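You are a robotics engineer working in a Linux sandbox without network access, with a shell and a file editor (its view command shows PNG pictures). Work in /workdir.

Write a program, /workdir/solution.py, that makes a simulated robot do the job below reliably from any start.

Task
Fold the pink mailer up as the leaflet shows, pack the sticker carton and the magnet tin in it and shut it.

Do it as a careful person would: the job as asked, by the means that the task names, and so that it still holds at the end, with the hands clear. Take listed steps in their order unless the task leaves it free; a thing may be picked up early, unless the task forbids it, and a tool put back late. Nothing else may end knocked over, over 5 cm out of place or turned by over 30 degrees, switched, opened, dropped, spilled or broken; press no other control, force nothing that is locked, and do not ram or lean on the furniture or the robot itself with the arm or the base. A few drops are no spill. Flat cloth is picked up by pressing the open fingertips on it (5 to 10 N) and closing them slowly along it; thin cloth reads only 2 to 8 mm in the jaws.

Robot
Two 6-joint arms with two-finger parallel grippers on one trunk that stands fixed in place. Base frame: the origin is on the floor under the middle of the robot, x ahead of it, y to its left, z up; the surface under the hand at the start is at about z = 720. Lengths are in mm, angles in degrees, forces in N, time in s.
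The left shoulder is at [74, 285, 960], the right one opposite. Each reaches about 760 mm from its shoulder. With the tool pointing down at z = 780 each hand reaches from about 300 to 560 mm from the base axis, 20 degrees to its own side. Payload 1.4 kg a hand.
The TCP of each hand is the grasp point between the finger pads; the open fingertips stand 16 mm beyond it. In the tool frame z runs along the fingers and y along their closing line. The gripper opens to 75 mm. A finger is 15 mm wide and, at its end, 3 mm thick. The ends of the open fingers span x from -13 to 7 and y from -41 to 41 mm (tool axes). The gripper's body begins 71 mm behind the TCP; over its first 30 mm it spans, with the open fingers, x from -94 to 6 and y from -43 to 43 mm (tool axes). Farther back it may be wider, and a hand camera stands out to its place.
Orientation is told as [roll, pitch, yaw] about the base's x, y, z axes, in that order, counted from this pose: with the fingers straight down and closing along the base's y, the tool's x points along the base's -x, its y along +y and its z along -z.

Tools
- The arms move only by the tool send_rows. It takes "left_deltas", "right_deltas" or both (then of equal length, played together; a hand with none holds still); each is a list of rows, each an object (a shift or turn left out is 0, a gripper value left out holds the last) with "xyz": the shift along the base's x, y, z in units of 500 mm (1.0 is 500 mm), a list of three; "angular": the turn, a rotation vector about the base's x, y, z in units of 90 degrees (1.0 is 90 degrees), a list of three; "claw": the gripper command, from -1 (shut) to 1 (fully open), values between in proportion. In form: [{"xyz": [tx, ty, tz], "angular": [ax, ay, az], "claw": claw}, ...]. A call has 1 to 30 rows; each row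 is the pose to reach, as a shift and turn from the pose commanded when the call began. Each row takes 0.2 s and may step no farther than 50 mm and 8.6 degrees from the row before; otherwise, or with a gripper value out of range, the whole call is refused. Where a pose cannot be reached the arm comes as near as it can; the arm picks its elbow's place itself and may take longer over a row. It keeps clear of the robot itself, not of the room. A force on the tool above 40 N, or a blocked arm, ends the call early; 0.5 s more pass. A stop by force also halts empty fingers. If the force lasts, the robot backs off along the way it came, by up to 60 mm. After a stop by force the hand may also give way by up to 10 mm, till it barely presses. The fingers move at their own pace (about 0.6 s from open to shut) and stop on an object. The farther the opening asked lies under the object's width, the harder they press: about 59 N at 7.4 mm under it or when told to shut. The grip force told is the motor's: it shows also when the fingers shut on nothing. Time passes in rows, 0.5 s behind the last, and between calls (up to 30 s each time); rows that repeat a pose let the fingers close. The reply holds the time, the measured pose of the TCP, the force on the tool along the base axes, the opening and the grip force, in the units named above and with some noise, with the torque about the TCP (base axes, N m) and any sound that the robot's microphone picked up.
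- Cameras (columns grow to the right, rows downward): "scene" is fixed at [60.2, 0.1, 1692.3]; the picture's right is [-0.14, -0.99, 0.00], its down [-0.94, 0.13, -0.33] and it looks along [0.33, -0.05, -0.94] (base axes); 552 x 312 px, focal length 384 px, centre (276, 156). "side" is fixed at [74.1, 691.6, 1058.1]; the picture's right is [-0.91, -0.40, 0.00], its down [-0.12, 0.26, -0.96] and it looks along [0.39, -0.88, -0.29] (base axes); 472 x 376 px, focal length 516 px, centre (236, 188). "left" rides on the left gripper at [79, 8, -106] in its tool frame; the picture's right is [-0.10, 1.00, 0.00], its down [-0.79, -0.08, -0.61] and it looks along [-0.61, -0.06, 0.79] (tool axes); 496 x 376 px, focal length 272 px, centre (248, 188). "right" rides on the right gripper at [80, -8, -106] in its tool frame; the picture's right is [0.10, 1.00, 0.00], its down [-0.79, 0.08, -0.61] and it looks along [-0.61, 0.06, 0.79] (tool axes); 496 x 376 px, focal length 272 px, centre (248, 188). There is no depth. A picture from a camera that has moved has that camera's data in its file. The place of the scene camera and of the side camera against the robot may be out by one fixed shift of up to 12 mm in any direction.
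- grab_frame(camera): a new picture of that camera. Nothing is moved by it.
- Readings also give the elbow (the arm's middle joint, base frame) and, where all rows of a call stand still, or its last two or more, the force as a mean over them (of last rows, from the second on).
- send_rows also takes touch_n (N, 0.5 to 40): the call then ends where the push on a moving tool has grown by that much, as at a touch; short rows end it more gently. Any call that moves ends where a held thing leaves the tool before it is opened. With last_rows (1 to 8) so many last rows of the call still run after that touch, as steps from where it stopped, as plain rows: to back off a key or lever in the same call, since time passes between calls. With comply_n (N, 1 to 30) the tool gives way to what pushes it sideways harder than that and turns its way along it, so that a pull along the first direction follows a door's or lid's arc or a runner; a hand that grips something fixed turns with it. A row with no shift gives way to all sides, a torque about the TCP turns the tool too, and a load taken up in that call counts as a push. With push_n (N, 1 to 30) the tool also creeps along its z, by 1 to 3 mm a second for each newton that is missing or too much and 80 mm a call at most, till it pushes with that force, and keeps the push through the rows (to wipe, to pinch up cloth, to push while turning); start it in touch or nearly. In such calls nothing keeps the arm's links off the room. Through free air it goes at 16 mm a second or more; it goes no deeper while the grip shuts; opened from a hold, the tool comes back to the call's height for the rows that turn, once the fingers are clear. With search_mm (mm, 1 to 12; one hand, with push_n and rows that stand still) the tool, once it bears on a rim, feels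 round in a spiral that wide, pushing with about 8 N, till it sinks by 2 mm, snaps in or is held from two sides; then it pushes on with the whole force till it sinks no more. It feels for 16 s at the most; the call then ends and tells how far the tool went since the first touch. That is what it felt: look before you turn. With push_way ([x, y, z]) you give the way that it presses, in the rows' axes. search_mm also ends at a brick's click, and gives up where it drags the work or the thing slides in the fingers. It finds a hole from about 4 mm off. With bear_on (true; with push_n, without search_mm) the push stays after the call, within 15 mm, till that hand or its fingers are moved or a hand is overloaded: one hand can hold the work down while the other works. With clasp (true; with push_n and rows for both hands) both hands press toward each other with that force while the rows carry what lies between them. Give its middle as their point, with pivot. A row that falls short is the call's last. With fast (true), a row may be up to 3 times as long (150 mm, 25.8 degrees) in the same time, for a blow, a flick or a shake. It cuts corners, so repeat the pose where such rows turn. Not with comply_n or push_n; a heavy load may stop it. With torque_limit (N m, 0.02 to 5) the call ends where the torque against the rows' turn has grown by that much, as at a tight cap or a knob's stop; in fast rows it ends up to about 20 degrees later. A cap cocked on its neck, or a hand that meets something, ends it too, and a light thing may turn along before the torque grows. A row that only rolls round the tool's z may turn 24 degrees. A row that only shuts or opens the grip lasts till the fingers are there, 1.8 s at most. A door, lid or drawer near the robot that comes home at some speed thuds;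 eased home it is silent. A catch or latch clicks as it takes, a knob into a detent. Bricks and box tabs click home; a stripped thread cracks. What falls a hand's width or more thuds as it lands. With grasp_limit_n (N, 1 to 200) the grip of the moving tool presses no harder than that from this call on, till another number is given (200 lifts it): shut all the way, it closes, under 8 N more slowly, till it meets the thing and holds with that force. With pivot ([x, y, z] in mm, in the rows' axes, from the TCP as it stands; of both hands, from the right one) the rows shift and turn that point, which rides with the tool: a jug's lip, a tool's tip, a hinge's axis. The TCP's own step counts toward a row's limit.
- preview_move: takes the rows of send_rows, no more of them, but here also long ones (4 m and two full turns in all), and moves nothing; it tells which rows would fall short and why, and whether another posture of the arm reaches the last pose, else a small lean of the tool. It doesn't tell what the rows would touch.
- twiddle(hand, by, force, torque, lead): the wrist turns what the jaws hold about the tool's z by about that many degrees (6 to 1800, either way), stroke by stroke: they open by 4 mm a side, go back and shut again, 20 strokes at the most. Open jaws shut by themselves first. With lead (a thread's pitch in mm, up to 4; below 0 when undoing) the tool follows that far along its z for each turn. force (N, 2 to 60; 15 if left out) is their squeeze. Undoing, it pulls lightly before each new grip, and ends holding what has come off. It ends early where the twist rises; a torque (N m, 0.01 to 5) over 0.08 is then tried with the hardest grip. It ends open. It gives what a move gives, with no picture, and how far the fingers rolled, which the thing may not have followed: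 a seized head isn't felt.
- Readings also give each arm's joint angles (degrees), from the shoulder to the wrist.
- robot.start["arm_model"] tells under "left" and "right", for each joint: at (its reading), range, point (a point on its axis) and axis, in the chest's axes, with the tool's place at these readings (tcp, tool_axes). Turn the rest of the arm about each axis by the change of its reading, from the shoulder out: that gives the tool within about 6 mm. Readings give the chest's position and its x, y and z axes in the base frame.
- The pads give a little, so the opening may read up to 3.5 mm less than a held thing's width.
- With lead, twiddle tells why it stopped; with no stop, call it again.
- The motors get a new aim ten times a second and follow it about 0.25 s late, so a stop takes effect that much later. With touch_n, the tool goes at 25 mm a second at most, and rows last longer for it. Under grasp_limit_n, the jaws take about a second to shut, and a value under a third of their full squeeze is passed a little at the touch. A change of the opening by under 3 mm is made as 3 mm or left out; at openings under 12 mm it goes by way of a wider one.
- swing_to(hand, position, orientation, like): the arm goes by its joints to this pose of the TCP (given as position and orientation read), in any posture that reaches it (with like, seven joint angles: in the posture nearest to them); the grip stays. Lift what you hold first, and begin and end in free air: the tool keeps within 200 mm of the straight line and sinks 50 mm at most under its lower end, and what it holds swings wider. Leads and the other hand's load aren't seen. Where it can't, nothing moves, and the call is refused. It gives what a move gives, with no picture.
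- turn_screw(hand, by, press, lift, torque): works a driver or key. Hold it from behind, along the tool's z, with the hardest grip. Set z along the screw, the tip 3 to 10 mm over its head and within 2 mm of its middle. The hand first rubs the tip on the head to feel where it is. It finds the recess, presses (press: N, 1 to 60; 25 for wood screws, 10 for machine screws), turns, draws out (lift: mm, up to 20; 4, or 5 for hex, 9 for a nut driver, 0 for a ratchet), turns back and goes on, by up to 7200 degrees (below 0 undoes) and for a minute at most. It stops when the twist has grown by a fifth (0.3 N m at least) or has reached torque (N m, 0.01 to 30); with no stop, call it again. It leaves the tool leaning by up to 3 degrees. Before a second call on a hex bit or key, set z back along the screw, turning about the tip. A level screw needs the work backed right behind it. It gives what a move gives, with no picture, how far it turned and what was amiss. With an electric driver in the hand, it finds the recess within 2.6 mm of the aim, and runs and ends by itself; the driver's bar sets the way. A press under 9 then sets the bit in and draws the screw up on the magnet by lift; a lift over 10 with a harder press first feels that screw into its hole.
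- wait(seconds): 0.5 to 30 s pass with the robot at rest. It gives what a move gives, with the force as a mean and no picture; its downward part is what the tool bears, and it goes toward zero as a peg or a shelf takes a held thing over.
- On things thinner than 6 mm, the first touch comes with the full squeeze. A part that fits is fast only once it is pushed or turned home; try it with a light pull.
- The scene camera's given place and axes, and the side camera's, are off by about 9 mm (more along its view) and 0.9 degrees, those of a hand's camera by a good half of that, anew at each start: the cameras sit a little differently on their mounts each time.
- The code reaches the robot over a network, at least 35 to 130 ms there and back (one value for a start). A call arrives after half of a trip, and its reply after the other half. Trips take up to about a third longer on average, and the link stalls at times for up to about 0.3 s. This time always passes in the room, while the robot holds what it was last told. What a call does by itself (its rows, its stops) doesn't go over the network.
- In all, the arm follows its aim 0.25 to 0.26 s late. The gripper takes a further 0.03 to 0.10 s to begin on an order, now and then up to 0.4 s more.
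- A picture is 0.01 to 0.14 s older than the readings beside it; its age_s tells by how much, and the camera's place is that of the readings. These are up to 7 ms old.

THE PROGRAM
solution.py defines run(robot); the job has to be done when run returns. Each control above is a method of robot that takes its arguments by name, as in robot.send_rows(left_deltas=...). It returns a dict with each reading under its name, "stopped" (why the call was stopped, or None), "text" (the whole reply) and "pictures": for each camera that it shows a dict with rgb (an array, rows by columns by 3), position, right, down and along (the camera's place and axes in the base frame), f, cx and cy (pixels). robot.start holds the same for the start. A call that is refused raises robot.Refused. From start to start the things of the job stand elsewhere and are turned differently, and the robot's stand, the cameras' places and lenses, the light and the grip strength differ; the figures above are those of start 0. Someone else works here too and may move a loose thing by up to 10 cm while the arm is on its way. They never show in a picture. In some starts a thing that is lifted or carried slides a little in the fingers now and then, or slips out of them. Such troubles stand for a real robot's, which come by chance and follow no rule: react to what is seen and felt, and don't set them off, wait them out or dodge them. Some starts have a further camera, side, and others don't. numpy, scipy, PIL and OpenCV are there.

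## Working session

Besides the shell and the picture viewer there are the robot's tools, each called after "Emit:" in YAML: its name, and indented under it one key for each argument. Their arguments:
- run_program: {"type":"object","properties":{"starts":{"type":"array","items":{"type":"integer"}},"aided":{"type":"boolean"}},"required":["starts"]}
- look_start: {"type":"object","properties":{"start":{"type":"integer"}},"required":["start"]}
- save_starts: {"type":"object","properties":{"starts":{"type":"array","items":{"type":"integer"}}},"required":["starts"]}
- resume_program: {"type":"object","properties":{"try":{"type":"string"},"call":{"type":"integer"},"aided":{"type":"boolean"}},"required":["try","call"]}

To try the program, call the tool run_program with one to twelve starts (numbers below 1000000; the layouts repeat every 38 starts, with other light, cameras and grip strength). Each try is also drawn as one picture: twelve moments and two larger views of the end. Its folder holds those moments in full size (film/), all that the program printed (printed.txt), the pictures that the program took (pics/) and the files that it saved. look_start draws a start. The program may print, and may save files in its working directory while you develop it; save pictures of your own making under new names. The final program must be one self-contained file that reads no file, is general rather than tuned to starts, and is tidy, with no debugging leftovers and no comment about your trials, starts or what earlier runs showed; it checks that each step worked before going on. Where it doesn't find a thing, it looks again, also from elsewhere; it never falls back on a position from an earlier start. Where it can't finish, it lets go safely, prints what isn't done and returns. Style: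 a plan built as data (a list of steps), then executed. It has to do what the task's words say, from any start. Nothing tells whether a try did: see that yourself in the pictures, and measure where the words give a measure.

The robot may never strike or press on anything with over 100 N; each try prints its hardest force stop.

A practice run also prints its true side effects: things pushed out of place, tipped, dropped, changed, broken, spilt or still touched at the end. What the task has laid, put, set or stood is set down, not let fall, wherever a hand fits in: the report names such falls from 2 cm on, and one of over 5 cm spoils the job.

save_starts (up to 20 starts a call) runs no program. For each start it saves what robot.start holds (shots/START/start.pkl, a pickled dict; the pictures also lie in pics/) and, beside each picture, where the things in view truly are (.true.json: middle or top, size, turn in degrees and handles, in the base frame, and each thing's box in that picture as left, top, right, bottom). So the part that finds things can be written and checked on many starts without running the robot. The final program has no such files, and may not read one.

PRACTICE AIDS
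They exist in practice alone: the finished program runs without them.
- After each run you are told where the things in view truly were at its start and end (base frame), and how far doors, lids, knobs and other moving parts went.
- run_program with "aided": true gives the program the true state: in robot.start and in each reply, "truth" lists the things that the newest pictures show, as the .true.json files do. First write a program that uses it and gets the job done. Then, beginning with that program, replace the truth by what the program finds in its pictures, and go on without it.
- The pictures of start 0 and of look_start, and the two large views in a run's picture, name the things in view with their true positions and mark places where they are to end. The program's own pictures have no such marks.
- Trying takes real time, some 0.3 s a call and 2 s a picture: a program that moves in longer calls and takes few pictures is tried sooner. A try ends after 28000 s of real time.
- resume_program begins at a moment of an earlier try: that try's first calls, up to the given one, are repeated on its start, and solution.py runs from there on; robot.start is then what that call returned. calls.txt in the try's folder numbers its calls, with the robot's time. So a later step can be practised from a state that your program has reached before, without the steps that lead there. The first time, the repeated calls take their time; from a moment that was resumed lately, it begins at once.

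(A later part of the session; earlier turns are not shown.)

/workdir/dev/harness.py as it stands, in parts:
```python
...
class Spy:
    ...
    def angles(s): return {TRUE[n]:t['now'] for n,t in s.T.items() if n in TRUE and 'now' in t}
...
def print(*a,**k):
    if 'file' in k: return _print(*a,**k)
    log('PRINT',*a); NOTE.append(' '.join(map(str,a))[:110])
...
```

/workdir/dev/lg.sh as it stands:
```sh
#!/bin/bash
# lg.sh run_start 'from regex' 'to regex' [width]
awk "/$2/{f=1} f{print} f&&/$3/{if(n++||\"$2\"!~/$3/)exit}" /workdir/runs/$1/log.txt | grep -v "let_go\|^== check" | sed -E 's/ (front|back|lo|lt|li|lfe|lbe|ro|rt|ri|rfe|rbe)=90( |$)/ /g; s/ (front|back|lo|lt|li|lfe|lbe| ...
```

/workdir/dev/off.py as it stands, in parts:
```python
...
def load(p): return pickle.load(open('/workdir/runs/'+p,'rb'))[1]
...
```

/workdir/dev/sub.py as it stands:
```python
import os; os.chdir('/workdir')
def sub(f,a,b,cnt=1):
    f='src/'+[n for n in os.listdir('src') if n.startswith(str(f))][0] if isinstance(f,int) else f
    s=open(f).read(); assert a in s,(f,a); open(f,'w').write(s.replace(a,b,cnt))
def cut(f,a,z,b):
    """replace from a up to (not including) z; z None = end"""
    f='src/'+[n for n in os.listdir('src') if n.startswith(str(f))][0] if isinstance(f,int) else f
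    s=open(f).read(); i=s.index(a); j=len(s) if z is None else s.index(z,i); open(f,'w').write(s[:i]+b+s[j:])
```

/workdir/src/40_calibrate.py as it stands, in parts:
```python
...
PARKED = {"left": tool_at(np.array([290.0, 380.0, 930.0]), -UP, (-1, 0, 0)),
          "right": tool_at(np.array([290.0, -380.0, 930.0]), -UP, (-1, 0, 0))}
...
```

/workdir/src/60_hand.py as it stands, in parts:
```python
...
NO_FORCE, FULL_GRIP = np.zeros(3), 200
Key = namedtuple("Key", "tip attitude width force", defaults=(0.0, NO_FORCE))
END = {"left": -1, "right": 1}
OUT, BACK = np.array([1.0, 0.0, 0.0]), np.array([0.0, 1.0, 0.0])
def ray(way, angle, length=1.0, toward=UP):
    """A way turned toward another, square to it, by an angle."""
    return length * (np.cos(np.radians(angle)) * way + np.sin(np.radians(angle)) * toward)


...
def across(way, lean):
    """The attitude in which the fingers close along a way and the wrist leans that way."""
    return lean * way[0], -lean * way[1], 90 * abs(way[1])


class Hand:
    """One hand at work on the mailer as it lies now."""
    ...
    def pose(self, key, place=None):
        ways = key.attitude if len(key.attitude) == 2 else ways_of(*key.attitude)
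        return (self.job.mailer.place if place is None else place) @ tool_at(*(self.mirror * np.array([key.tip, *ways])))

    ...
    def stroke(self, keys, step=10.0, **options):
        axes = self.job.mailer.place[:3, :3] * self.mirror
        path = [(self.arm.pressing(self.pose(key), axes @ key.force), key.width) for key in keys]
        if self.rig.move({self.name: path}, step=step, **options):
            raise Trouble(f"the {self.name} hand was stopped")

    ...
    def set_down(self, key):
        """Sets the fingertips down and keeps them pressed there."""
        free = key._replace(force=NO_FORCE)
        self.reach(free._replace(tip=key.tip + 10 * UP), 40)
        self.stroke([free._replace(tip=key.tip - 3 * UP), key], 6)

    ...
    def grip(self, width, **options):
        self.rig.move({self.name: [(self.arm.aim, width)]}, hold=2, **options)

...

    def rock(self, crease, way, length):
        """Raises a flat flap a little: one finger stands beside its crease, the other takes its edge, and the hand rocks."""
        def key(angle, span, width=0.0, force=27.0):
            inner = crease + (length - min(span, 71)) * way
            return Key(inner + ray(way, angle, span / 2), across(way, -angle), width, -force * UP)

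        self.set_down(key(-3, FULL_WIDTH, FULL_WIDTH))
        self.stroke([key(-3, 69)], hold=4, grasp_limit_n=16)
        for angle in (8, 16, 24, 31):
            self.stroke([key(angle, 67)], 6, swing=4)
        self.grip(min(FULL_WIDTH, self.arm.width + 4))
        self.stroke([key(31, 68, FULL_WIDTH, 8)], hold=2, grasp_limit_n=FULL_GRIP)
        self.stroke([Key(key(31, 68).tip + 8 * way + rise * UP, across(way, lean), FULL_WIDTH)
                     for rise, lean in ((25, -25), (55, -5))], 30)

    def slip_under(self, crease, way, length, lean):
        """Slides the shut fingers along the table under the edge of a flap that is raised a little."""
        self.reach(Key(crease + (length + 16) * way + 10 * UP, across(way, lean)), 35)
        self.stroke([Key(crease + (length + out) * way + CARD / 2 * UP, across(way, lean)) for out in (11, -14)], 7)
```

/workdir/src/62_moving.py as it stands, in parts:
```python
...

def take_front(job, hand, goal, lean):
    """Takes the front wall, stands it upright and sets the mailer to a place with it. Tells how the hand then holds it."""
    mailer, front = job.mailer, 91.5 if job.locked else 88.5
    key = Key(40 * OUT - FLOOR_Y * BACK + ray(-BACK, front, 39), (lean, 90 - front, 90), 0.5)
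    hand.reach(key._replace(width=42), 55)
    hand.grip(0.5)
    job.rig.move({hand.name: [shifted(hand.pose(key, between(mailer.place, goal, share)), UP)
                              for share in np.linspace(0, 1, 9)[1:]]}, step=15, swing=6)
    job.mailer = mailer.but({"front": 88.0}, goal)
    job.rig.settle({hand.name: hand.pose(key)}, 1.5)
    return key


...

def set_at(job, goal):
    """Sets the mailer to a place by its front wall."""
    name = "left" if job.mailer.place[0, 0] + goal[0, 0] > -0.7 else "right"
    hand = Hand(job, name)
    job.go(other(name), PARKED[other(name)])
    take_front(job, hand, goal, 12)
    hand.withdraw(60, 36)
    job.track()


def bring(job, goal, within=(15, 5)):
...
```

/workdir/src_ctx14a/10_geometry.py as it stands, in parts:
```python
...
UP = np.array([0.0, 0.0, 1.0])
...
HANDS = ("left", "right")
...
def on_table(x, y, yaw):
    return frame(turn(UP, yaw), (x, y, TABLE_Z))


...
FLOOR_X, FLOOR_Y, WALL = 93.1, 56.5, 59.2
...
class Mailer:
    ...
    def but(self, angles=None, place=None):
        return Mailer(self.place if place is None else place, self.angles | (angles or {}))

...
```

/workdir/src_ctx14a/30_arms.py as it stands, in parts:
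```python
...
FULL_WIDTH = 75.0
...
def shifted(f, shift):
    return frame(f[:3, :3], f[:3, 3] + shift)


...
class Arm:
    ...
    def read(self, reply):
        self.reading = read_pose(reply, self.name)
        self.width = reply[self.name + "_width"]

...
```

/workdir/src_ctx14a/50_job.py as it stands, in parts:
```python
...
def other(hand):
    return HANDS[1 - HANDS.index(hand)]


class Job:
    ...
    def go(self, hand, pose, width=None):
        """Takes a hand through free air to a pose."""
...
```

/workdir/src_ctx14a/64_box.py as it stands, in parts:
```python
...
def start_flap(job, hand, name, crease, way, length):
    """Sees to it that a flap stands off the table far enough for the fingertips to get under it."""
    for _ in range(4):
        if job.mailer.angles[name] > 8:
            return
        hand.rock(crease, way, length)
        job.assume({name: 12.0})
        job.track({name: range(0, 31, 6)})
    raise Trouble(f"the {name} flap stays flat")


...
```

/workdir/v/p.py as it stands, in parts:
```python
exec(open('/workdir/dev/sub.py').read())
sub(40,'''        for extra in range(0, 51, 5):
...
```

Emit:
run_program:
  starts: [240,241,243,252,259,264]
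  aided: true

```text
start 240: the program ran to its end; ended at 1099 s after 757 calls; force stops 0; side effects: none; picture: runs/083_start240/film.png
truly, at the start (base frame, mm): pink mailer middle [402.0, -155.0, 721.0], turned -159.0 degrees; sticker carton middle [423.0, 110.0, 728.0], turned 94.0 degrees; pink mailer inside top [404.0, -159.0, 723.0], turned -159.0 degrees; magnet tin middle [431.0, -500.0, 728.0], turned 9.0 degrees; pink mailer right back ear middle [325.0, -275.0, 721.0], turned to 0.0 degrees (shut 90.0, open 0.0); pink mailer right outer wall middle [287.0, -199.0, 721.0], turned to -0.0 degrees (shut 90.0, open 0.0); pink mailer right wall top middle [256.0, -210.0, 721.0], turned to -0.0 degrees (shut 90.0, open 0.0); pink mailer right inner wall middle [226.0, -222.0, 721.0], turned to -0.0 degrees (shut 90.0, open 0.0); pink mailer right lid wing middle [366.0, -352.0, 721.0], turned to 0.0 degrees (shut 90.0, open 0.0); pink mailer back wall middle [433.0, -236.0, 721.0], turned to -0.0 degrees (shut 90.0, open 0.0); pink mailer right front ear middle [265.0, -117.0, 721.0], turned to -0.0 degrees (shut 90.0, open 0.0); pink mailer lid middle [463.0, -314.0, 721.0], turned to -0.0 degrees (shut 90.0, open 0.0); pink mailer front wall middle [372.0, -75.0, 721.0], turned to 0.0 degrees (shut 90.0, open 0.0); pink mailer tuck flap middle [491.0, -390.0, 721.0], turned to 0.0 degrees (shut 90.0, open 0.0); pink mailer left back ear middle [540.0, -193.0, 721.0], turned to 0.0 degrees (shut 90.0, open 0.0); pink mailer left lid wing middle [560.0, -278.0, 721.0], turned to 0.0 degrees (shut 90.0, open 0.0)
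truly, at the end (base frame, mm): pink mailer middle [412.0, -7.0, 721.0], turned -115.0 degrees; sticker carton middle [429.0, 9.0, 731.0], turned 154.0 degrees; pink mailer inside top [416.0, -8.0, 723.0], turned -115.0 degrees; magnet tin middle [394.0, -49.0, 731.0], turned 92.0 degrees; pink mailer right wall top middle [373.0, -88.0, 780.0], turned to 93.6 degrees (shut 90.0, open 0.0); pink mailer right outer wall middle [372.0, -91.0, 751.0], turned to 89.5 degrees (shut 90.0, open 0.0); pink mailer right back ear middle [402.0, -101.0, 749.0], turned to 89.5 degrees (shut 90.0, open 0.0); pink mailer right inner wall middle [375.0, -85.0, 751.0], turned to 85.7 degrees (shut 90.0, open 0.0); pink mailer right lid wing middle [378.0, -81.0, 756.0], turned to 91.3 degrees (shut 90.0, open 0.0); pink mailer right front ear middle [345.0, -74.0, 750.0], turned to 89.5 degrees (shut 90.0, open 0.0); pink mailer left front ear middle [422.0, 88.0, 750.0], turned to 89.5 degrees (shut 90.0, open 0.0); pink mailer left wall top middle [451.0, 75.0, 780.0], turned to 93.3 degrees (shut 90.0, open 0.0); pink mailer left outer wall middle [453.0, 78.0, 751.0], turned to 89.5 degrees (shut 90.0, open 0.0); pink mailer left inner wall middle [449.0, 71.0, 751.0], turned to 86.0 degrees (shut 90.0, open 0.0); pink mailer left lid wing middle [448.0, 67.0, 757.0], turned to 91.2 degrees (shut 90.0, open 0.0); pink mailer front wall middle [361.0, 18.0, 751.0], turned to 89.5 degrees (shut 90.0, open 0.0)
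truly, parts that move: pink mailer right back ear turns from 90 (shut) to 0 (open) degrees: 0 at the start, -78.6 to 167 on the way, 89.5 at the end; pink mailer right outer wall turns from 90 (shut) to 0 (open) degrees: -0 at the start, -0 to 90.4 on the way, 89.5 at the end; pink mailer right wall top turns from 90 (shut) to 0 (open) degrees: -0 at the start, -0.1 to 99.5 on the way, 93.6 at the end; pink mailer right inner wall turns from 90 (shut) to 0 (open) degrees: -0 at the start, -0 to 106 on the way, 85.7 at the end; pink mailer right lid wing turns from 90 (shut) to 0 (open) degrees: 0 at the start, 0 to 172 on the way, 91.3 at the end; pink mailer back wall turns from 90 (shut) to 0 (open) degrees: -0 at the start, -0 to 161.3 on the way, 90.9 at the end; pink mailer right front ear turns from 90 (shut) to 0 (open) degrees: -0 at the start, -77 to 172 on the way, 89.5 at the end; pink mailer lid turns from 90 (shut) to 0 (open) degrees: -0 at the start, -72.4 to 91.5 on the way, 91.5 at the end
13@633 pack the tin: ok x2 Trying to pack the tin: the tin has been moved
end 14 (409,-12,-115) err(-3,-5,-0) front=90 back=90 lid=87[92] tuck=84 lo=90 lt=90 li=90 lfe=90 lbe=90 lw=91 ro=90 rt=90 ri=90[86] rfe=90 rbe=90 rw=91 real 1354s

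start 241: the program ran to its end; ended at 1045 s after 743 calls; force stops 0; side effects: none; picture: runs/083_start241/film.png
truly, at the start (base frame, mm): pink mailer middle [293.0, -42.0, 721.0], turned -68.0 degrees; sticker carton middle [366.0, 340.0, 728.0], turned 18.0 degrees; pink mailer inside top [297.0, -41.0, 723.0], turned -68.0 degrees; magnet tin middle [387.0, -345.0, 728.0], turned -61.0 degrees; pink mailer right wall top middle [352.0, -187.0, 721.0], turned to 0.0 degrees (shut 90.0, open 0.0); pink mailer right inner wall middle [364.0, -217.0, 721.0], turned to 0.0 degrees (shut 90.0, open 0.0); pink mailer right outer wall middle [339.0, -156.0, 721.0], turned to -0.0 degrees (shut 90.0, open 0.0); pink mailer right back ear middle [415.0, -117.0, 721.0], turned to 0.0 degrees (shut 90.0, open 0.0); pink mailer right front ear middle [258.0, -180.0, 721.0], turned to -0.0 degrees (shut 90.0, open 0.0); pink mailer right lid wing middle [491.0, -74.0, 721.0], turned to 0.0 degrees (shut 90.0, open 0.0); pink mailer back wall middle [373.0, -10.0, 721.0], turned to -0.0 degrees (shut 90.0, open 0.0); pink mailer front wall middle [214.0, -74.0, 721.0], turned to 0.0 degrees (shut 90.0, open 0.0); pink mailer lid middle [451.0, 22.0, 721.0], turned to -0.0 degrees (shut 90.0, open 0.0); pink mailer tuck flap middle [526.0, 52.0, 721.0], turned to 0.0 degrees (shut 90.0, open 0.0); pink mailer left back ear middle [329.0, 96.0, 721.0], turned to 0.0 degrees (shut 90.0, open 0.0); pink mailer left outer wall middle [247.0, 72.0, 721.0], turned to -0.0 degrees (shut 90.0, open 0.0)
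truly, at the end (base frame, mm): pink mailer middle [408.0, -12.0, 721.0], turned -115.0 degrees; sticker carton middle [426.0, 4.0, 731.0], turned -24.0 degrees; pink mailer inside top [412.0, -14.0, 723.0], turned -115.0 degrees; pink mailer right wall top middle [370.0, -93.0, 780.0], turned to 91.2 degrees (shut 90.0, open 0.0); pink mailer right outer wall middle [368.0, -96.0, 751.0], turned to 89.5 degrees (shut 90.0, open 0.0); pink mailer right back ear middle [398.0, -107.0, 749.0], turned to 89.5 degrees (shut 90.0, open 0.0); pink mailer right inner wall middle [371.0, -90.0, 751.0], turned to 88.1 degrees (shut 90.0, open 0.0); pink mailer right lid wing middle [374.0, -86.0, 756.0], turned to 90.6 degrees (shut 90.0, open 0.0); pink mailer right front ear middle [341.0, -80.0, 750.0], turned to 89.5 degrees (shut 90.0, open 0.0); pink mailer left front ear middle [418.0, 83.0, 750.0], turned to 89.5 degrees (shut 90.0, open 0.0); pink mailer left wall top middle [447.0, 70.0, 780.0], turned to 93.6 degrees (shut 90.0, open 0.0); pink mailer left outer wall middle [448.0, 73.0, 751.0], turned to 89.5 degrees (shut 90.0, open 0.0); pink mailer left inner wall middle [445.0, 66.0, 751.0], turned to 85.7 degrees (shut 90.0, open 0.0); pink mailer left lid wing middle [444.0, 62.0, 757.0], turned to 90.6 degrees (shut 90.0, open 0.0); pink mailer lid middle [409.0, -12.0, 778.0], turned to 91.4 degrees (shut 90.0, open 0.0); pink mailer left back ear middle [475.0, 56.0, 749.0], turned to 89.5 degrees (shut 90.0, open 0.0)
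truly, parts that move: pink mailer right wall top turns from 90 (shut) to 0 (open) degrees: 0 at the start, 0 to 99.4 on the way, 91.2 at the end; pink mailer right inner wall turns from 90 (shut) to 0 (open) degrees: 0 at the start, 0 to 108 on the way, 88.1 at the end; pink mailer right outer wall turns from 90 (shut) to 0 (open) degrees: -0 at the start, -0 to 90.4 on the way, 89.5 at the end; pink mailer right back ear turns from 90 (shut) to 0 (open) degrees: 0 at the start, -77.5 to 166.6 on the way, 89.5 at the end; pink mailer right front ear turns from 90 (shut) to 0 (open) degrees: -0 at the start, -77.8 to 170.1 on the way, 89.5 at the end; pink mailer right lid wing turns from 90 (shut) to 0 (open) degrees: 0 at the start, -0.3 to 172 on the way, 90.6 at the end; pink mailer back wall turns from 90 (shut) to 0 (open) degrees: -0 at the start, -0 to 160.9 on the way, 91 at the end; pink mailer front wall turns from 90 (shut) to 0 (open) degrees: 0 at the start, 0 to 161 on the way, 89.3 at the end
end 14 (405,-13,-115) err(-3,-1,-0) front=90 back=90 lid=85[91] tuck=85 lo=90 lt=90 li=90[86] lfe=90 lbe=90 lw=91 ro=90 rt=90 ri=90 rfe=90 rbe=90 rw=91 real 1289s

start 243: the program ran to its end; ended at 1112 s after 760 calls; force stops 0; side effects: none; picture: runs/083_start243/film.png
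truly, at the start (base frame, mm): pink mailer middle [444.0, 112.0, 721.0], turned -121.0 degrees; sticker carton middle [401.0, 353.0, 728.0], turned -145.0 degrees; pink mailer inside top [447.0, 110.0, 723.0], turned -121.0 degrees; magnet tin middle [483.0, -218.0, 728.0], turned 173.0 degrees; pink mailer left front ear middle [431.0, 254.0, 721.0], turned to -0.0 degrees (shut 90.0, open 0.0); pink mailer front wall middle [370.0, 156.0, 721.0], turned to 0.0 degrees (shut 90.0, open 0.0); pink mailer left outer wall middle [507.0, 218.0, 721.0], turned to -0.0 degrees (shut 90.0, open 0.0); pink mailer left wall top middle [524.0, 246.0, 721.0], turned to 0.0 degrees (shut 90.0, open 0.0); pink mailer left inner wall middle [541.0, 273.0, 721.0], turned to 0.0 degrees (shut 90.0, open 0.0); pink mailer right front ear middle [312.0, 58.0, 721.0], turned to -0.0 degrees (shut 90.0, open 0.0); pink mailer left back ear middle [576.0, 167.0, 721.0], turned to 0.0 degrees (shut 90.0, open 0.0); pink mailer back wall middle [518.0, 68.0, 721.0], turned to -0.0 degrees (shut 90.0, open 0.0); pink mailer right outer wall middle [380.0, 7.0, 721.0], turned to -0.0 degrees (shut 90.0, open 0.0); pink mailer right wall top middle [363.0, -21.0, 721.0], turned to 0.0 degrees (shut 90.0, open 0.0); pink mailer right back ear middle [457.0, -30.0, 721.0], turned to 0.0 degrees (shut 90.0, open 0.0); pink mailer right inner wall middle [347.0, -49.0, 721.0], turned to 0.0 degrees (shut 90.0, open 0.0)
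truly, at the end (base frame, mm): pink mailer middle [404.0, -13.0, 721.0], turned -116.0 degrees; sticker carton middle [422.0, 5.0, 731.0], turned 154.0 degrees; pink mailer inside top [408.0, -14.0, 723.0], turned -116.0 degrees; magnet tin middle [393.0, -49.0, 731.0], turned -124.0 degrees; pink mailer right wall top middle [365.0, -94.0, 781.0], turned to 87.5 degrees (shut 90.0, open 0.0); pink mailer right outer wall middle [364.0, -97.0, 751.0], turned to 89.5 degrees (shut 90.0, open 0.0); pink mailer right back ear middle [393.0, -107.0, 749.0], turned to 89.5 degrees (shut 90.0, open 0.0); pink mailer right inner wall middle [367.0, -90.0, 752.0], turned to 91.8 degrees (shut 90.0, open 0.0); pink mailer right lid wing middle [369.0, -86.0, 756.0], turned to 91.1 degrees (shut 90.0, open 0.0); pink mailer right front ear middle [336.0, -80.0, 750.0], turned to 89.5 degrees (shut 90.0, open 0.0); pink mailer left front ear middle [414.0, 83.0, 750.0], turned to 89.5 degrees (shut 90.0, open 0.0); pink mailer left wall top middle [443.0, 69.0, 780.0], turned to 92.8 degrees (shut 90.0, open 0.0); pink mailer left outer wall middle [445.0, 72.0, 751.0], turned to 89.5 degrees (shut 90.0, open 0.0); pink mailer left inner wall middle [442.0, 65.0, 751.0], turned to 86.5 degrees (shut 90.0, open 0.0); pink mailer left lid wing middle [440.0, 61.0, 757.0], turned to 91.2 degrees (shut 90.0, open 0.0); pink mailer lid middle [404.0, -13.0, 778.0], turned to 91.2 degrees (shut 90.0, open 0.0)
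truly, parts that move: pink mailer left front ear turns from 90 (shut) to 0 (open) degrees: -0 at the start, -78.9 to 171.9 on the way, 89.5 at the end; pink mailer front wall turns from 90 (shut) to 0 (open) degrees: 0 at the start, 0 to 161.7 on the way, 89.2 at the end; pink mailer left outer wall turns from 90 (shut) to 0 (open) degrees: -0 at the start, -0.1 to 90.4 on the way, 89.5 at the end; pink mailer left wall top turns from 90 (shut) to 0 (open) degrees: 0 at the start, 0 to 99.4 on the way, 92.8 at the end; pink mailer left inner wall turns from 90 (shut) to 0 (open) degrees: 0 at the start, 0 to 106.9 on the way, 86.5 at the end; pink mailer right front ear turns from 90 (shut) to 0 (open) degrees: -0 at the start, -78.9 to 171.9 on the way, 89.5 at the end; pink mailer left back ear turns from 90 (shut) to 0 (open) degrees: 0 at the start, -77.1 to 158.9 on the way, 89.5 at the end; pink mailer back wall turns from 90 (shut) to 0 (open) degrees: -0 at the start, -0 to 160.8 on the way, 91.2 at the end
end 14 (402,-12,-116) err(-2,1,0) front=90 back=90 lid=84[91] tuck=84 lo=90 lt=90 li=90 lfe=90 lbe=90 lw=93 ro=90 rt=90 ri=90 rfe=90 rbe=90 rw=91 real 1387s

start 252: the program ran to its end; ended at 1146 s after 791 calls; force stops 0; side effects: none; picture: runs/083_start252/film.png
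truly, at the start (base frame, mm): pink mailer middle [320.0, -9.0, 721.0], turned -87.0 degrees; sticker carton middle [391.0, 304.0, 728.0], turned 54.0 degrees; pink mailer inside top [324.0, -9.0, 723.0], turned -87.0 degrees; magnet tin middle [417.0, -287.0, 728.0], turned 41.0 degrees; pink mailer right inner wall middle [330.0, -197.0, 721.0], turned to 0.0 degrees (shut 90.0, open 0.0); pink mailer right wall top middle [328.0, -165.0, 721.0], turned to 0.0 degrees (shut 90.0, open 0.0); pink mailer right outer wall middle [327.0, -132.0, 721.0], turned to -0.0 degrees (shut 90.0, open 0.0); pink mailer left back ear middle [399.0, 110.0, 721.0], turned to 0.0 degrees (shut 90.0, open 0.0); pink mailer left inner wall middle [310.0, 179.0, 721.0], turned to 0.0 degrees (shut 90.0, open 0.0); pink mailer left wall top middle [312.0, 147.0, 721.0], turned to 0.0 degrees (shut 90.0, open 0.0); pink mailer right back ear middle [411.0, -119.0, 721.0], turned to 0.0 degrees (shut 90.0, open 0.0); pink mailer left outer wall middle [314.0, 114.0, 721.0], turned to -0.0 degrees (shut 90.0, open 0.0); pink mailer left lid wing middle [486.0, 103.0, 721.0], turned to 0.0 degrees (shut 90.0, open 0.0); pink mailer right front ear middle [242.0, -128.0, 721.0], turned to -0.0 degrees (shut 90.0, open 0.0); pink mailer right lid wing middle [497.0, -104.0, 721.0], turned to 0.0 degrees (shut 90.0, open 0.0); pink mailer left front ear middle [230.0, 101.0, 721.0], turned to -0.0 degrees (shut 90.0, open 0.0)
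truly, at the end (base frame, mm): pink mailer middle [411.0, -7.0, 721.0], turned -115.0 degrees; sticker carton middle [422.0, 12.0, 731.0], turned -25.0 degrees; pink mailer inside top [415.0, -9.0, 723.0], turned -115.0 degrees; magnet tin middle [397.0, -45.0, 731.0], turned 106.0 degrees; pink mailer right wall top middle [372.0, -89.0, 781.0], turned to 88.8 degrees (shut 90.0, open 0.0); pink mailer right outer wall middle [371.0, -92.0, 751.0], turned to 89.5 degrees (shut 90.0, open 0.0); pink mailer right back ear middle [401.0, -102.0, 749.0], turned to 89.5 degrees (shut 90.0, open 0.0); pink mailer right inner wall middle [374.0, -85.0, 752.0], turned to 90.5 degrees (shut 90.0, open 0.0); pink mailer right lid wing middle [377.0, -81.0, 757.0], turned to 92.3 degrees (shut 90.0, open 0.0); pink mailer right front ear middle [344.0, -75.0, 750.0], turned to 89.5 degrees (shut 90.0, open 0.0); pink mailer left front ear middle [421.0, 88.0, 750.0], turned to 89.5 degrees (shut 90.0, open 0.0); pink mailer left wall top middle [450.0, 74.0, 780.0], turned to 93.6 degrees (shut 90.0, open 0.0); pink mailer left outer wall middle [451.0, 77.0, 751.0], turned to 89.5 degrees (shut 90.0, open 0.0); pink mailer left inner wall middle [448.0, 71.0, 751.0], turned to 85.7 degrees (shut 90.0, open 0.0); pink mailer left lid wing middle [447.0, 66.0, 757.0], turned to 91.0 degrees (shut 90.0, open 0.0); pink mailer front wall middle [360.0, 17.0, 751.0], turned to 89.4 degrees (shut 90.0, open 0.0)
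truly, parts that move: pink mailer right inner wall turns from 90 (shut) to 0 (open) degrees: 0 at the start, 0 to 109.7 on the way, 90.5 at the end; pink mailer right wall top turns from 90 (shut) to 0 (open) degrees: 0 at the start, 0 to 98.6 on the way, 88.8 at the end; pink mailer right outer wall turns from 90 (shut) to 0 (open) degrees: -0 at the start, -0 to 90.4 on the way, 89.5 at the end; pink mailer left back ear turns from 90 (shut) to 0 (open) degrees: 0 at the start, -76.9 to 160.5 on the way, 89.5 at the end; pink mailer left inner wall turns from 90 (shut) to 0 (open) degrees: 0 at the start, 0 to 107.5 on the way, 85.7 at the end; pink mailer left wall top turns from 90 (shut) to 0 (open) degrees: 0 at the start, 0 to 99.3 on the way, 93.6 at the end; pink mailer right back ear turns from 90 (shut) to 0 (open) degrees: 0 at the start, -76.9 to 169.6 on the way, 89.5 at the end; pink mailer left outer wall turns from 90 (shut) to 0 (open) degrees: -0 at the start, -0 to 90.4 on the way, 89.5 at the end
end 14 (408,-11,-116) err(-3,-4,-1) front=90 back=90 lid=84[92] tuck=84 lo=90 lt=90 li=90[86] lfe=90 lbe=90 lw=92 ro=90 rt=90 ri=90 rfe=90 rbe=90 rw=93 real 1414s

start 259: the program ran to its end; ended at 573 s after 444 calls; force stops 0; side effects: none; picture: runs/083_start259/film.png
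truly, at the start (base frame, mm): pink mailer middle [292.0, -237.0, 721.0], turned -68.0 degrees; sticker carton middle [407.0, 162.0, 728.0], turned 159.0 degrees; pink mailer inside top [296.0, -236.0, 723.0], turned -68.0 degrees; magnet tin middle [434.0, -470.0, 728.0], turned 88.0 degrees; pink mailer right inner wall middle [363.0, -411.0, 721.0], turned to 0.0 degrees (shut 90.0, open 0.0); pink mailer right wall top middle [351.0, -382.0, 721.0], turned to 0.0 degrees (shut 90.0, open 0.0); pink mailer right front ear middle [257.0, -375.0, 721.0], turned to -0.0 degrees (shut 90.0, open 0.0); pink mailer right outer wall middle [338.0, -351.0, 721.0], turned to -0.0 degrees (shut 90.0, open 0.0); pink mailer right back ear middle [414.0, -312.0, 721.0], turned to 0.0 degrees (shut 90.0, open 0.0); pink mailer front wall middle [213.0, -269.0, 721.0], turned to 0.0 degrees (shut 90.0, open 0.0); pink mailer back wall middle [372.0, -205.0, 721.0], turned to -0.0 degrees (shut 90.0, open 0.0); pink mailer right lid wing middle [490.0, -269.0, 721.0], turned to 0.0 degrees (shut 90.0, open 0.0); pink mailer lid middle [450.0, -173.0, 721.0], turned to -0.0 degrees (shut 90.0, open 0.0); pink mailer left front ear middle [170.0, -163.0, 721.0], turned to -0.0 degrees (shut 90.0, open 0.0); pink mailer left outer wall middle [246.0, -123.0, 721.0], turned to -0.0 degrees (shut 90.0, open 0.0); pink mailer left back ear middle [327.0, -99.0, 721.0], turned to 0.0 degrees (shut 90.0, open 0.0)
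truly, at the end (base frame, mm): pink mailer middle [409.0, -66.0, 722.0], turned 4.0 degrees; sticker carton middle [437.0, 381.0, 728.0], turned -179.0 degrees; pink mailer inside top [408.0, -62.0, 723.0], turned 4.0 degrees; magnet tin middle [434.0, -470.0, 728.0], turned 88.0 degrees; pink mailer left front ear middle [306.0, -148.0, 749.0], turned to -42.3 degrees (shut 90.0, open 0.0); pink mailer tuck flap middle [391.0, 184.0, 722.0], turned to 0.1 degrees (shut 90.0, open 0.0); pink mailer front wall middle [413.0, -124.0, 751.0], turned to 88.3 degrees (shut 90.0, open 0.0); pink mailer left lid wing middle [293.0, 97.0, 722.0], turned to 0.1 degrees (shut 90.0, open 0.0); pink mailer lid middle [397.0, 104.0, 721.0], turned to 0.0 degrees (shut 90.0, open 0.0); pink mailer left outer wall middle [286.0, -75.0, 722.0], turned to 0.0 degrees (shut 90.0, open 0.0); pink mailer left wall top middle [253.0, -77.0, 722.0], turned to 0.0 degrees (shut 90.0, open 0.0); pink mailer left inner wall middle [221.0, -79.0, 722.0], turned to 0.0 degrees (shut 90.0, open 0.0); pink mailer right front ear middle [522.0, -133.0, 749.0], turned to -42.3 degrees (shut 90.0, open 0.0); pink mailer right lid wing middle [500.0, 112.0, 722.0], turned to 0.1 degrees (shut 90.0, open 0.0); pink mailer left back ear middle [288.0, 10.0, 722.0], turned to 0.0 degrees (shut 90.0, open 0.0); pink mailer back wall middle [403.0, 20.0, 722.0], turned to -0.0 degrees (shut 90.0, open 0.0)
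truly, parts that move: pink mailer right inner wall turns from 90 (shut) to 0 (open) degrees: 0 at the start, 0 to 0 on the way, -0 at the end; pink mailer right wall top turns from 90 (shut) to 0 (open) degrees: 0 at the start, 0 to 0.1 on the way, 0.1 at the end; pink mailer right front ear turns from 90 (shut) to 0 (open) degrees: -0 at the start, -78.9 to -0 on the way, -42.3 at the end; pink mailer right outer wall turns from 90 (shut) to 0 (open) degrees: -0 at the start, -0 to -0 on the way, 0 at the end; pink mailer right back ear turns from 90 (shut) to 0 (open) degrees: 0 at the start, 0 to 0 on the way, 0 at the end; pink mailer front wall turns from 90 (shut) to 0 (open) degrees: 0 at the start, 0 to 161.7 on the way, 88.3 at the end; pink mailer back wall turns from 90 (shut) to 0 (open) degrees: -0 at the start, -0 to -0 on the way, -0 at the end; pink mailer right lid wing turns from 90 (shut) to 0 (open) degrees: 0 at the start, 0 to 0.1 on the way, 0.1 at the end
4@155 raise the back wall: FAILED x5 Trying to raise the back wall: the tuck flap stays flat; Trying to raise the back wall: the tuck flap stays flat; Trying to raise the back wall: the tuck flap stays flat; Trying to raise the back wall: the left hand cannot reach; Trying to raise the back wall: the left hand cannot reach
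end 4 (410,-71,3) err(1,-5,-1) front=87 lfe=-44 rfe=-43 real 556s

start 264: the program ran to its end; ended at 1006 s after 707 calls; force stops 0; side effects: none; picture: runs/083_start264/film.png
truly, at the start (base frame, mm): pink mailer middle [430.0, 68.0, 721.0], turned -174.0 degrees; sticker carton middle [496.0, 350.0, 728.0], turned 130.0 degrees; pink mailer inside top [430.0, 64.0, 723.0], turned -174.0 degrees; magnet tin middle [480.0, -276.0, 728.0], turned 112.0 degrees; pink mailer right lid wing middle [345.0, -113.0, 721.0], turned to 0.0 degrees (shut 90.0, open 0.0); pink mailer lid middle [448.0, -101.0, 721.0], turned to -0.0 degrees (shut 90.0, open 0.0); pink mailer tuck flap middle [457.0, -182.0, 721.0], turned to 0.0 degrees (shut 90.0, open 0.0); pink mailer right back ear middle [325.0, -29.0, 721.0], turned to 0.0 degrees (shut 90.0, open 0.0); pink mailer back wall middle [439.0, -18.0, 721.0], turned to -0.0 degrees (shut 90.0, open 0.0); pink mailer right front ear middle [306.0, 140.0, 721.0], turned to -0.0 degrees (shut 90.0, open 0.0); pink mailer left lid wing middle [551.0, -91.0, 721.0], turned to 0.0 degrees (shut 90.0, open 0.0); pink mailer right outer wall middle [307.0, 55.0, 721.0], turned to -0.0 degrees (shut 90.0, open 0.0); pink mailer right wall top middle [275.0, 51.0, 721.0], turned to -0.0 degrees (shut 90.0, open 0.0); pink mailer right inner wall middle [243.0, 48.0, 721.0], turned to -0.0 degrees (shut 90.0, open 0.0); pink mailer front wall middle [420.0, 153.0, 721.0], turned to 0.0 degrees (shut 90.0, open 0.0); pink mailer left back ear middle [553.0, -3.0, 721.0], turned to 0.0 degrees (shut 90.0, open 0.0)
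truly, at the end (base frame, mm): pink mailer middle [411.0, -14.0, 722.0], turned -115.0 degrees; sticker carton middle [431.0, 8.0, 732.0], turned 155.0 degrees; pink mailer inside top [415.0, -15.0, 723.0], turned -115.0 degrees; magnet tin middle [397.0, -49.0, 732.0], turned 177.0 degrees; pink mailer right wall top middle [373.0, -95.0, 780.0], turned to 90.8 degrees (shut 90.0, open 0.0); pink mailer right outer wall middle [372.0, -98.0, 751.0], turned to 89.5 degrees (shut 90.0, open 0.0); pink mailer right back ear middle [401.0, -108.0, 749.0], turned to 89.5 degrees (shut 90.0, open 0.0); pink mailer right inner wall middle [375.0, -92.0, 751.0], turned to 88.5 degrees (shut 90.0, open 0.0); pink mailer right lid wing middle [377.0, -88.0, 756.0], turned to 90.5 degrees (shut 90.0, open 0.0); pink mailer right front ear middle [344.0, -82.0, 750.0], turned to 89.5 degrees (shut 90.0, open 0.0); pink mailer left front ear middle [421.0, 82.0, 750.0], turned to 89.5 degrees (shut 90.0, open 0.0); pink mailer left wall top middle [450.0, 68.0, 780.0], turned to 94.9 degrees (shut 90.0, open 0.0); pink mailer left outer wall middle [451.0, 71.0, 751.0], turned to 89.6 degrees (shut 90.0, open 0.0); pink mailer left lid wing middle [447.0, 61.0, 757.0], turned to 87.8 degrees (shut 90.0, open 0.0); pink mailer left inner wall middle [448.0, 65.0, 751.0], turned to 85.5 degrees (shut 90.0, open 0.0); pink mailer lid middle [412.0, -14.0, 778.0], turned to 91.2 degrees (shut 90.0, open 0.0)
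truly, parts that move: pink mailer right lid wing turns from 90 (shut) to 0 (open) degrees: 0 at the start, 0 to 171.1 on the way, 90.5 at the end; pink mailer lid turns from 90 (shut) to 0 (open) degrees: -0 at the start, -72.4 to 91.2 on the way, 91.2 at the end; pink mailer tuck flap turns from 90 (shut) to 0 (open) degrees: 0 at the start, 0 to 130 on the way, 88.3 at the end; pink mailer right back ear turns from 90 (shut) to 0 (open) degrees: 0 at the start, -77.9 to 167.5 on the way, 89.5 at the end; pink mailer back wall turns from 90 (shut) to 0 (open) degrees: -0 at the start, -0.1 to 161.1 on the way, 91.2 at the end; pink mailer right front ear turns from 90 (shut) to 0 (open) degrees: -0 at the start, -76.9 to 172 on the way, 89.5 at the end; pink mailer left lid wing turns from 90 (shut) to 0 (open) degrees: 0 at the start, 0 to 165.8 on the way, 87.8 at the end; pink mailer right outer wall turns from 90 (shut) to 0 (open) degrees: -0 at the start, -0 to 90.4 on the way, 89.5 at the end
end 14 (408,-14,-115) err(-3,0,-0) front=90 back=90 lid=86[91] tuck=85 lo=90 lt=90[95] li=90[86] lfe=90 lbe=90 lw=87 ro=90 rt=90 ri=90 rfe=90 rbe=90 rw=89 real 1248s
```

```bash
cd /workdir; grep -c "leant\|stopped" runs/083*/log.txt; grep -h "bend_wing" runs/083_start24[01]/log.txt | cut -c1-100 | head -20; dev/lg.sh 083_start259 'raise the front wall try 1' 'raise the back wall try 2' | grep -v "drag" | cut -c1-130 | tail -75
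```

```text
runs/083_start240/log.txt:0
runs/083_start241/log.txt:0
runs/083_start243/log.txt:0
runs/083_start252/log.txt:0
runs/083_start259/log.txt:0
runs/083_start264/log.txt:0
  484 bend_wing l(-103,87,116.2) w2.2 g59 F(1,0,-0) | lw=27
  485 bend_wing l(-95,79,122.7) w2.2 g59 F(2,2,-3) | lid=-36 lw=56
  486 bend_wing l(-83,76,124.6) w2.0 g60 F(0,2,-2) | lw=87
  487 bend_wing l(-70,80,121.5) w2.2 g60 F(-1,1,1) | lw=118
  488 bend_wing l(-92,82,124.3) w2.2 g59 F(2,1,-3) | lw=61
  566 bend_wing r(104,77,119.5) w2.2 g59 F(-1,1,-1) | rw=28 lid=-33
  567 bend_wing r(95,73,124.0) w2.2 g59 F(-3,3,-4) | rw=57
  568 bend_wing r(83,73,125.9) w2.0 g59 F(-0,3,-3) | rw=88
  569 bend_wing r(68,79,125.1) w2.2 g59 F(1,1,-0) | rw=118 lid=-35 tuck=56
  570 bend_wing r(94,76,125.0) w2.2 g59 F(-3,2,-3) | rw=62 lid=-32
  499 bend_wing l(-103,88,115.4) w2.2 g52 F(1,0,-1) | lid=-39 lw=27
  500 bend_wing l(-96,80,122.5) w2.2 g53 F(3,2,-4) | lw=56
  501 bend_wing l(-84,76,125.8) w2.2 g53 F(0,2,-2) | lid=-36 lw=87
  502 bend_wing l(-68,81,124.1) w2.2 g53 F(-1,1,0) | lw=118 x=412
  503 bend_wing l(-93,83,123.9) w2.2 g53 F(2,1,-2) | lw=62
  585 bend_wing r(104,79,119.4) w2.2 g53 F(-2,1,-1) | rw=27 lid=-32
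  586 bend_wing r(96,75,124.4) w2.2 g53 F(-3,3,-4) | rw=56
  587 bend_wing r(85,75,127.0) w2.2 g54 F(-0,3,-3) | rw=87 back=88 lid=-34
  588 bend_wing r(68,80,125.4) w2.2 g53 F(1,1,-1) | rw=118 lid=-36 tuck=55 x=414 yaw=-103
  589 bend_wing r(93,77,125.9) w2.2 g53 F(-3,2,-3) | rw=61 lid=-32
[121] LOOK 0.90 n 849 1s (406,-47,-2) err(1,-6,-1) front=14
123 reach l(-26,29,15.0) w0 F(0,0,-1)
125 set_down l(-29,32,-3.6) w0 F(0,-3,-26)
127 reach r(-22,-134,11.8) w0 F(0,2,-1)
129 slip_under r(-26,-105,1.3) w0 F(0,2,-1)
130 sweep r(-26,-105,9.1) w0 F(0,0,1) | front=19
131 sweep r(-26,-103,15.3) w0 F(0,1,2) | front=25
132 sweep r(-26,-100,20.9) w0 F(0,1,3) | front=32
133 sweep r(-26,-95,27.2) w0 F(0,3,3) | front=39
134 sweep r(-26,-88,35.6) w0 F(0,4,2) | front=50
135 sweep r(-26,-78,42.0) w0 F(0,5,1) | front=63
136 sweep r(-26,-63,46.7) w0 F(0,4,1) | front=82
137 sweep r(-26,-48,47.1) w0 F(0,4,0) | front=99
138 sweep r(-27,-35,43.3) w0 F(0,3,-1) | front=115
139 sweep r(-26,-26,38.1) w0 F(0,4,-3) | front=128
140 sweep r(-26,-21,33.2) w0 F(0,5,-6) | rfe=-3 front=136 lfe=-3
141 sweep r(-26,-18,29.1) w0 F(1,8,-10) | rfe=-16 front=143 lfe=-16
142 sweep r(-27,-16,27.2) w0 F(0,10,-14) | rfe=-24 front=146 lfe=-24
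143 sweep r(-27,-15,23.8) w0 F(0,12,-17) | rfe=-38 front=150 lfe=-38
144 sweep r(-27,-11,15.9) w0 F(0,10,-18) | rfe=-77 front=161 lfe=-77
145 sweep r(-27,-12,14.6) w0 F(0,8,-21) | rfe=-79 lfe=-79
146 sweep r(-27,-12,14.1) w0 F(0,10,-25)
147 lay_over r(-23,-78,39.7) w0 F(0,0,0) | rfe=-42 front=93 lfe=-42
148 withdraw r(-26,-125,87.8) w0 F(0,-1,2)
149 withdraw l(-30,65,55.6) w0 F(0,1,1)
[154] LOOK 0.89 n 951 2s (406,-47,-2) err(1,-6,-1) front=94 lfe=-44 rfe=-42
STEP 3 @50 raise the front wall: ok x1 (406,-47,-2) err(1,-6,-1) front=94 lfe=-44 rfe=-42 
#### raise the back wall try 1
157 reach l(-25,243,10.1) w75 F(0,0,0)
159 set_down l(-25,246,-0.2) w74 F(0,0,-28)
160 rock l(-26,253,-1.0) w54.0 g10 F(0,-1,-28)
161 rock l(-25,243,1.1) w31 F(0,0,-25)
162 rock l(-24,230,0.6) w4 F(0,1,-23)
163 rock l(-25,226,0.1) w0 F(1,1,-22) | y=-40
164 rock l(-25,226,0.2) w0 F(1,0,-22)
165 grip l(-25,228,1.3) w3 F(0,0,-22)
166 rock l(-25,256,23.9) w74 F(-1,-3,-8)
167 rock l(-25,248,70.3) w75 F(0,0,1) | y=-44
[172] LOOK 0.84 n 889 1s (406,-49,-1) err(1,-5,0) front=94 lfe=-43 rfe=-42
174 reach l(-25,245,9.8) w75 F(0,0,-1)
176 set_down l(-25,247,-0.7) w74 F(0,0,-27)
177 rock l(-26,253,-1.3) w56.4 g13 F(0,-1,-28)
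178 rock l(-25,233,-0.0) w15 F(0,1,-25)
179 rock l(-24,226,-0.1) w0 F(1,2,-23)
180 rock l(-24,224,0.2) w0 F(1,1,-22)
181 rock l(-25,223,0.3) w0 F(1,1,-22)
182 grip l(-25,225,1.8) w3 F(1,0,-22)
183 rock l(-25,254,23.6) w74 F(-1,-3,-8)
184 rock l(-26,247,71.0) w75 F(0,0,1)
[189] LOOK 0.85 n 900 1s (406,-52,-1) err(1,-7,0) front=94 lfe=-43 rfe=-42
191 reach l(-25,243,10.2) w75 F(0,0,-1)
194 set_down l(-26,246,-0.1) w74 F(0,0,-28)
195 rock l(-26,254,-1.1) w54.8 g8 F(0,-1,-28)
196 rock l(-26,244,1.2) w35 F(0,0,-25)
197 rock l(-26,233,1.4) w14 F(0,1,-24)
198 rock l(-26,224,-0.0) w0 F(1,1,-22)
199 rock l(-25,224,0.3) w0 F(1,0,-22)
200 grip l(-25,226,1.4) w3 F(1,0,-22)
201 rock l(-25,254,23.6) w74 F(0,-2,-9) | y=-46
202 rock l(-24,248,69.7) w75 F(0,0,1) | y=-48
[207] LOOK 0.88 n 937 1s (406,-54,-1) err(1,-6,-1) front=94 lfe=-44 rfe=-42
209 reach l(-25,244,10.7) w75 F(0,0,-1)
211 set_down l(-25,246,-0.1) w74 F(0,0,-28)
212 rock l(-28,255,-1.6) w52.4 g8 F(0,-1,-28)
213 rock l(-26,244,1.0) w31 F(0,0,-25)
214 rock l(-25,228,0.0) w0 F(1,1,-23)
215 rock l(-25,227,0.3) w0 F(1,1,-23)
216 rock l(-25,226,0.4) w0 F(1,0,-22)
217 grip l(-25,228,1.3) w3 F(1,0,-22)
218 rock l(-25,256,24.0) w74 F(-1,-3,-8)
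219 rock l(-26,247,71.3) w75 F(0,0,1) | y=-52
[224] LOOK 0.87 n 918 1s (406,-58,0) err(1,-6,0) front=93 lfe=-44 rfe=-42
PRINT Trying to raise the back wall: the tuck flap stays flat
[236] LOOK 0.89 n 923 2s (406,-57,0) err(1,-5,0) front=93 lfe=-44 rfe=-43
#### raise the back wall try 2
```

```bash
cd /workdir; cp -r src src_ctx15a; python3 - <<'E'
exec(open('dev/sub.py').read())
cut(60,'    def rock(self','    def slip_under','''    def rock(self, crease, way, length, beyond):
        """Raises a flat flap a little: one finger stands beside its crease, the other, set down so far beyond its edge,
        takes that edge, and the hand rocks."""
        def key(angle, span, width=0.0, force=27.0):
            inner = crease + (length - min(span, held)) * way
            return Key(inner + ray(way, angle, span / 2), across(way, -angle), width, -force * UP)

        held = FULL_WIDTH - beyond
        self.set_down(key(-3, FULL_WIDTH, FULL_WIDTH))
        self.stroke([key(-3, held - 2)], hold=4, grasp_limit_n=16)
        for angle in (8, 16, 24, 31):
            self.stroke([key(angle, held - 4)], 6, swing=4)
        self.grip(min(FULL_WIDTH, self.arm.width + 4))
        last = key(31, held - 3, FULL_WIDTH, 8)
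        self.stroke([last], hold=2, grasp_limit_n=FULL_GRIP)
        self.stroke([Key(last.tip + 8 * way + rise * UP, across(way, lean), FULL_WIDTH)
                     for rise, lean in ((25, -25), (55, -5))], 30)

''')
sub(64,'''    for _ in range(4):
        if job.mailer.angles[name] > 8:
            return
        hand.rock(crease, way, length)
''','''    for farther in (0, 5, 9, -2):
        if job.mailer.angles[name] > 8:
            return
        hand.rock(crease, way, length, (FULL_WIDTH - length) / 2 - 3 + farther)
''')
sub(62,'''def take_front(job, hand, goal, lean):
    """Takes the front wall, stands it upright and sets the mailer to a place with it. Tells how the hand then holds it."""
    mailer, front = job.mailer, 91.5 if job.locked else 88.5
    key = Key(40 * OUT - FLOOR_Y * BACK + ray(-BACK, front, 39), (lean, 90 - front, 90), 0.5)
''','''def on_front(job, lean):
    """The key with the fingers on both faces of the upright front wall."""
    front = 91.5 if job.locked else 88.5
    return Key(40 * OUT - FLOOR_Y * BACK + ray(-BACK, front, 39), (lean, 90 - front, 90), 0.5)


def take_front(job, hand, goal, lean):
    """Takes the front wall, stands it upright and sets the mailer to a place with it. Tells how the hand then holds it."""
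    mailer, key = job.mailer, on_front(job, lean)
''')
cut(62,'def set_at(job, goal):','    take_front(job, hand, goal, 12)','''def set_at(job, goal):
    """Sets the mailer to a place by its front wall, with a hand that can reach it all the way."""
    def margin(hand):
        poses = [hand.pose(on_front(job, 12), place) for place in (job.mailer.place, goal)]
        return min(3, *(hand.arm.margin(shifted(pose, rise * UP)) for pose in poses for rise in (0, 35)))

    names = HANDS if job.mailer.place[0, 0] + goal[0, 0] > -0.7 else HANDS[::-1]
    hand = max((Hand(job, name, sign * END[name]) for sign in (1, -1) for name in names), key=margin)
    job.go(other(hand.name), PARKED[other(hand.name)])
''')
E
grep -n "^HANDS" src/*.py; cat > dev/setat.py <<'E'
exec(open('/workdir/dev/off.py').read())
job=pickle.load(open('runs/083_start259/ck_0155.pkl','rb'))[-1]
def pick(place,goal):
    job.mailer=job.mailer.but(place=place)
    names = HANDS if job.mailer.place[0, 0] + goal[0, 0] > -0.7 else HANDS[::-1]
    out=[]
    for sign in (1,-1):
        for name in names:
            hand=Hand(job,name,sign*END[name]); poses=[hand.pose(on_front(job,12),p) for p in (place,goal)]
            out.append('%s%+d:%.0f'%(name[0],sign,min(hand.arm.margin(shifted(pose,r*UP)) for pose in poses for r in (0,35))))
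    return out
for a,b in [((409,-66,4),(408,-40,0)),((409,66,176),(408,40,180)),((408,-40,0),(408,0,-90)),((408,40,180),(408,0,-90)),((380,-40,0),(380,0,-90)),((380,40,180),(380,0,-90)),((408,0,-103),(408,-10,-116)),((300,-50,-150),(408,-10,-116)),((408,0,-90),(408,0,-90))]:
    print(a,b,pick(on_table(*a),on_table(*b)))
E
python3 dev/setat.py; python3 dev/dry.py 0 3 31 2>&1 | cut -c1-60; grep -h "take_front\|grip [lr](-\?4" runs/08[23]*/log.txt | head -0
```

```text
src/10_geometry.py:23:HANDS = ("left", "right")
(409, -66, 4) (408, -40, 0) ['l+1:-90', 'r+1:-46', 'l-1:-90', 'r-1:52']
(409, 66, 176) (408, 40, 180) ['r+1:-90', 'l+1:-44', 'r-1:-90', 'l-1:53']
(408, -40, 0) (408, 0, -90) ['l+1:20', 'r+1:-39', 'l-1:-90', 'r-1:-19']
(408, 40, 180) (408, 0, -90) ['r+1:18', 'l+1:-37', 'r-1:-90', 'l-1:-21']
(380, -40, 0) (380, 0, -90) ['l+1:26', 'r+1:-37', 'l-1:-90', 'r-1:-21']
(380, 40, 180) (380, 0, -90) ['r+1:24', 'l+1:-35', 'r-1:-90', 'l-1:-24']
(408, 0, -103) (408, -10, -116) ['l+1:40', 'r+1:49', 'l-1:-7', 'r-1:-43']
(300, -50, -150) (408, -10, -116) ['r+1:49', 'l+1:16', 'r-1:-43', 'l-1:7']
(408, 0, -90) (408, 0, -90) ['l+1:49', 'r+1:47', 'l-1:-21', 'r-1:-19']
0 t=794 calls 490 x 408.0 408.0 limbs e right side:fold_side
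3 t=814 calls 511 x 408.0 408.0 limbs e right side:fold_side
31 t=796 calls 494 x 408.0 408.0 limbs  the leaflet:survey 5
```

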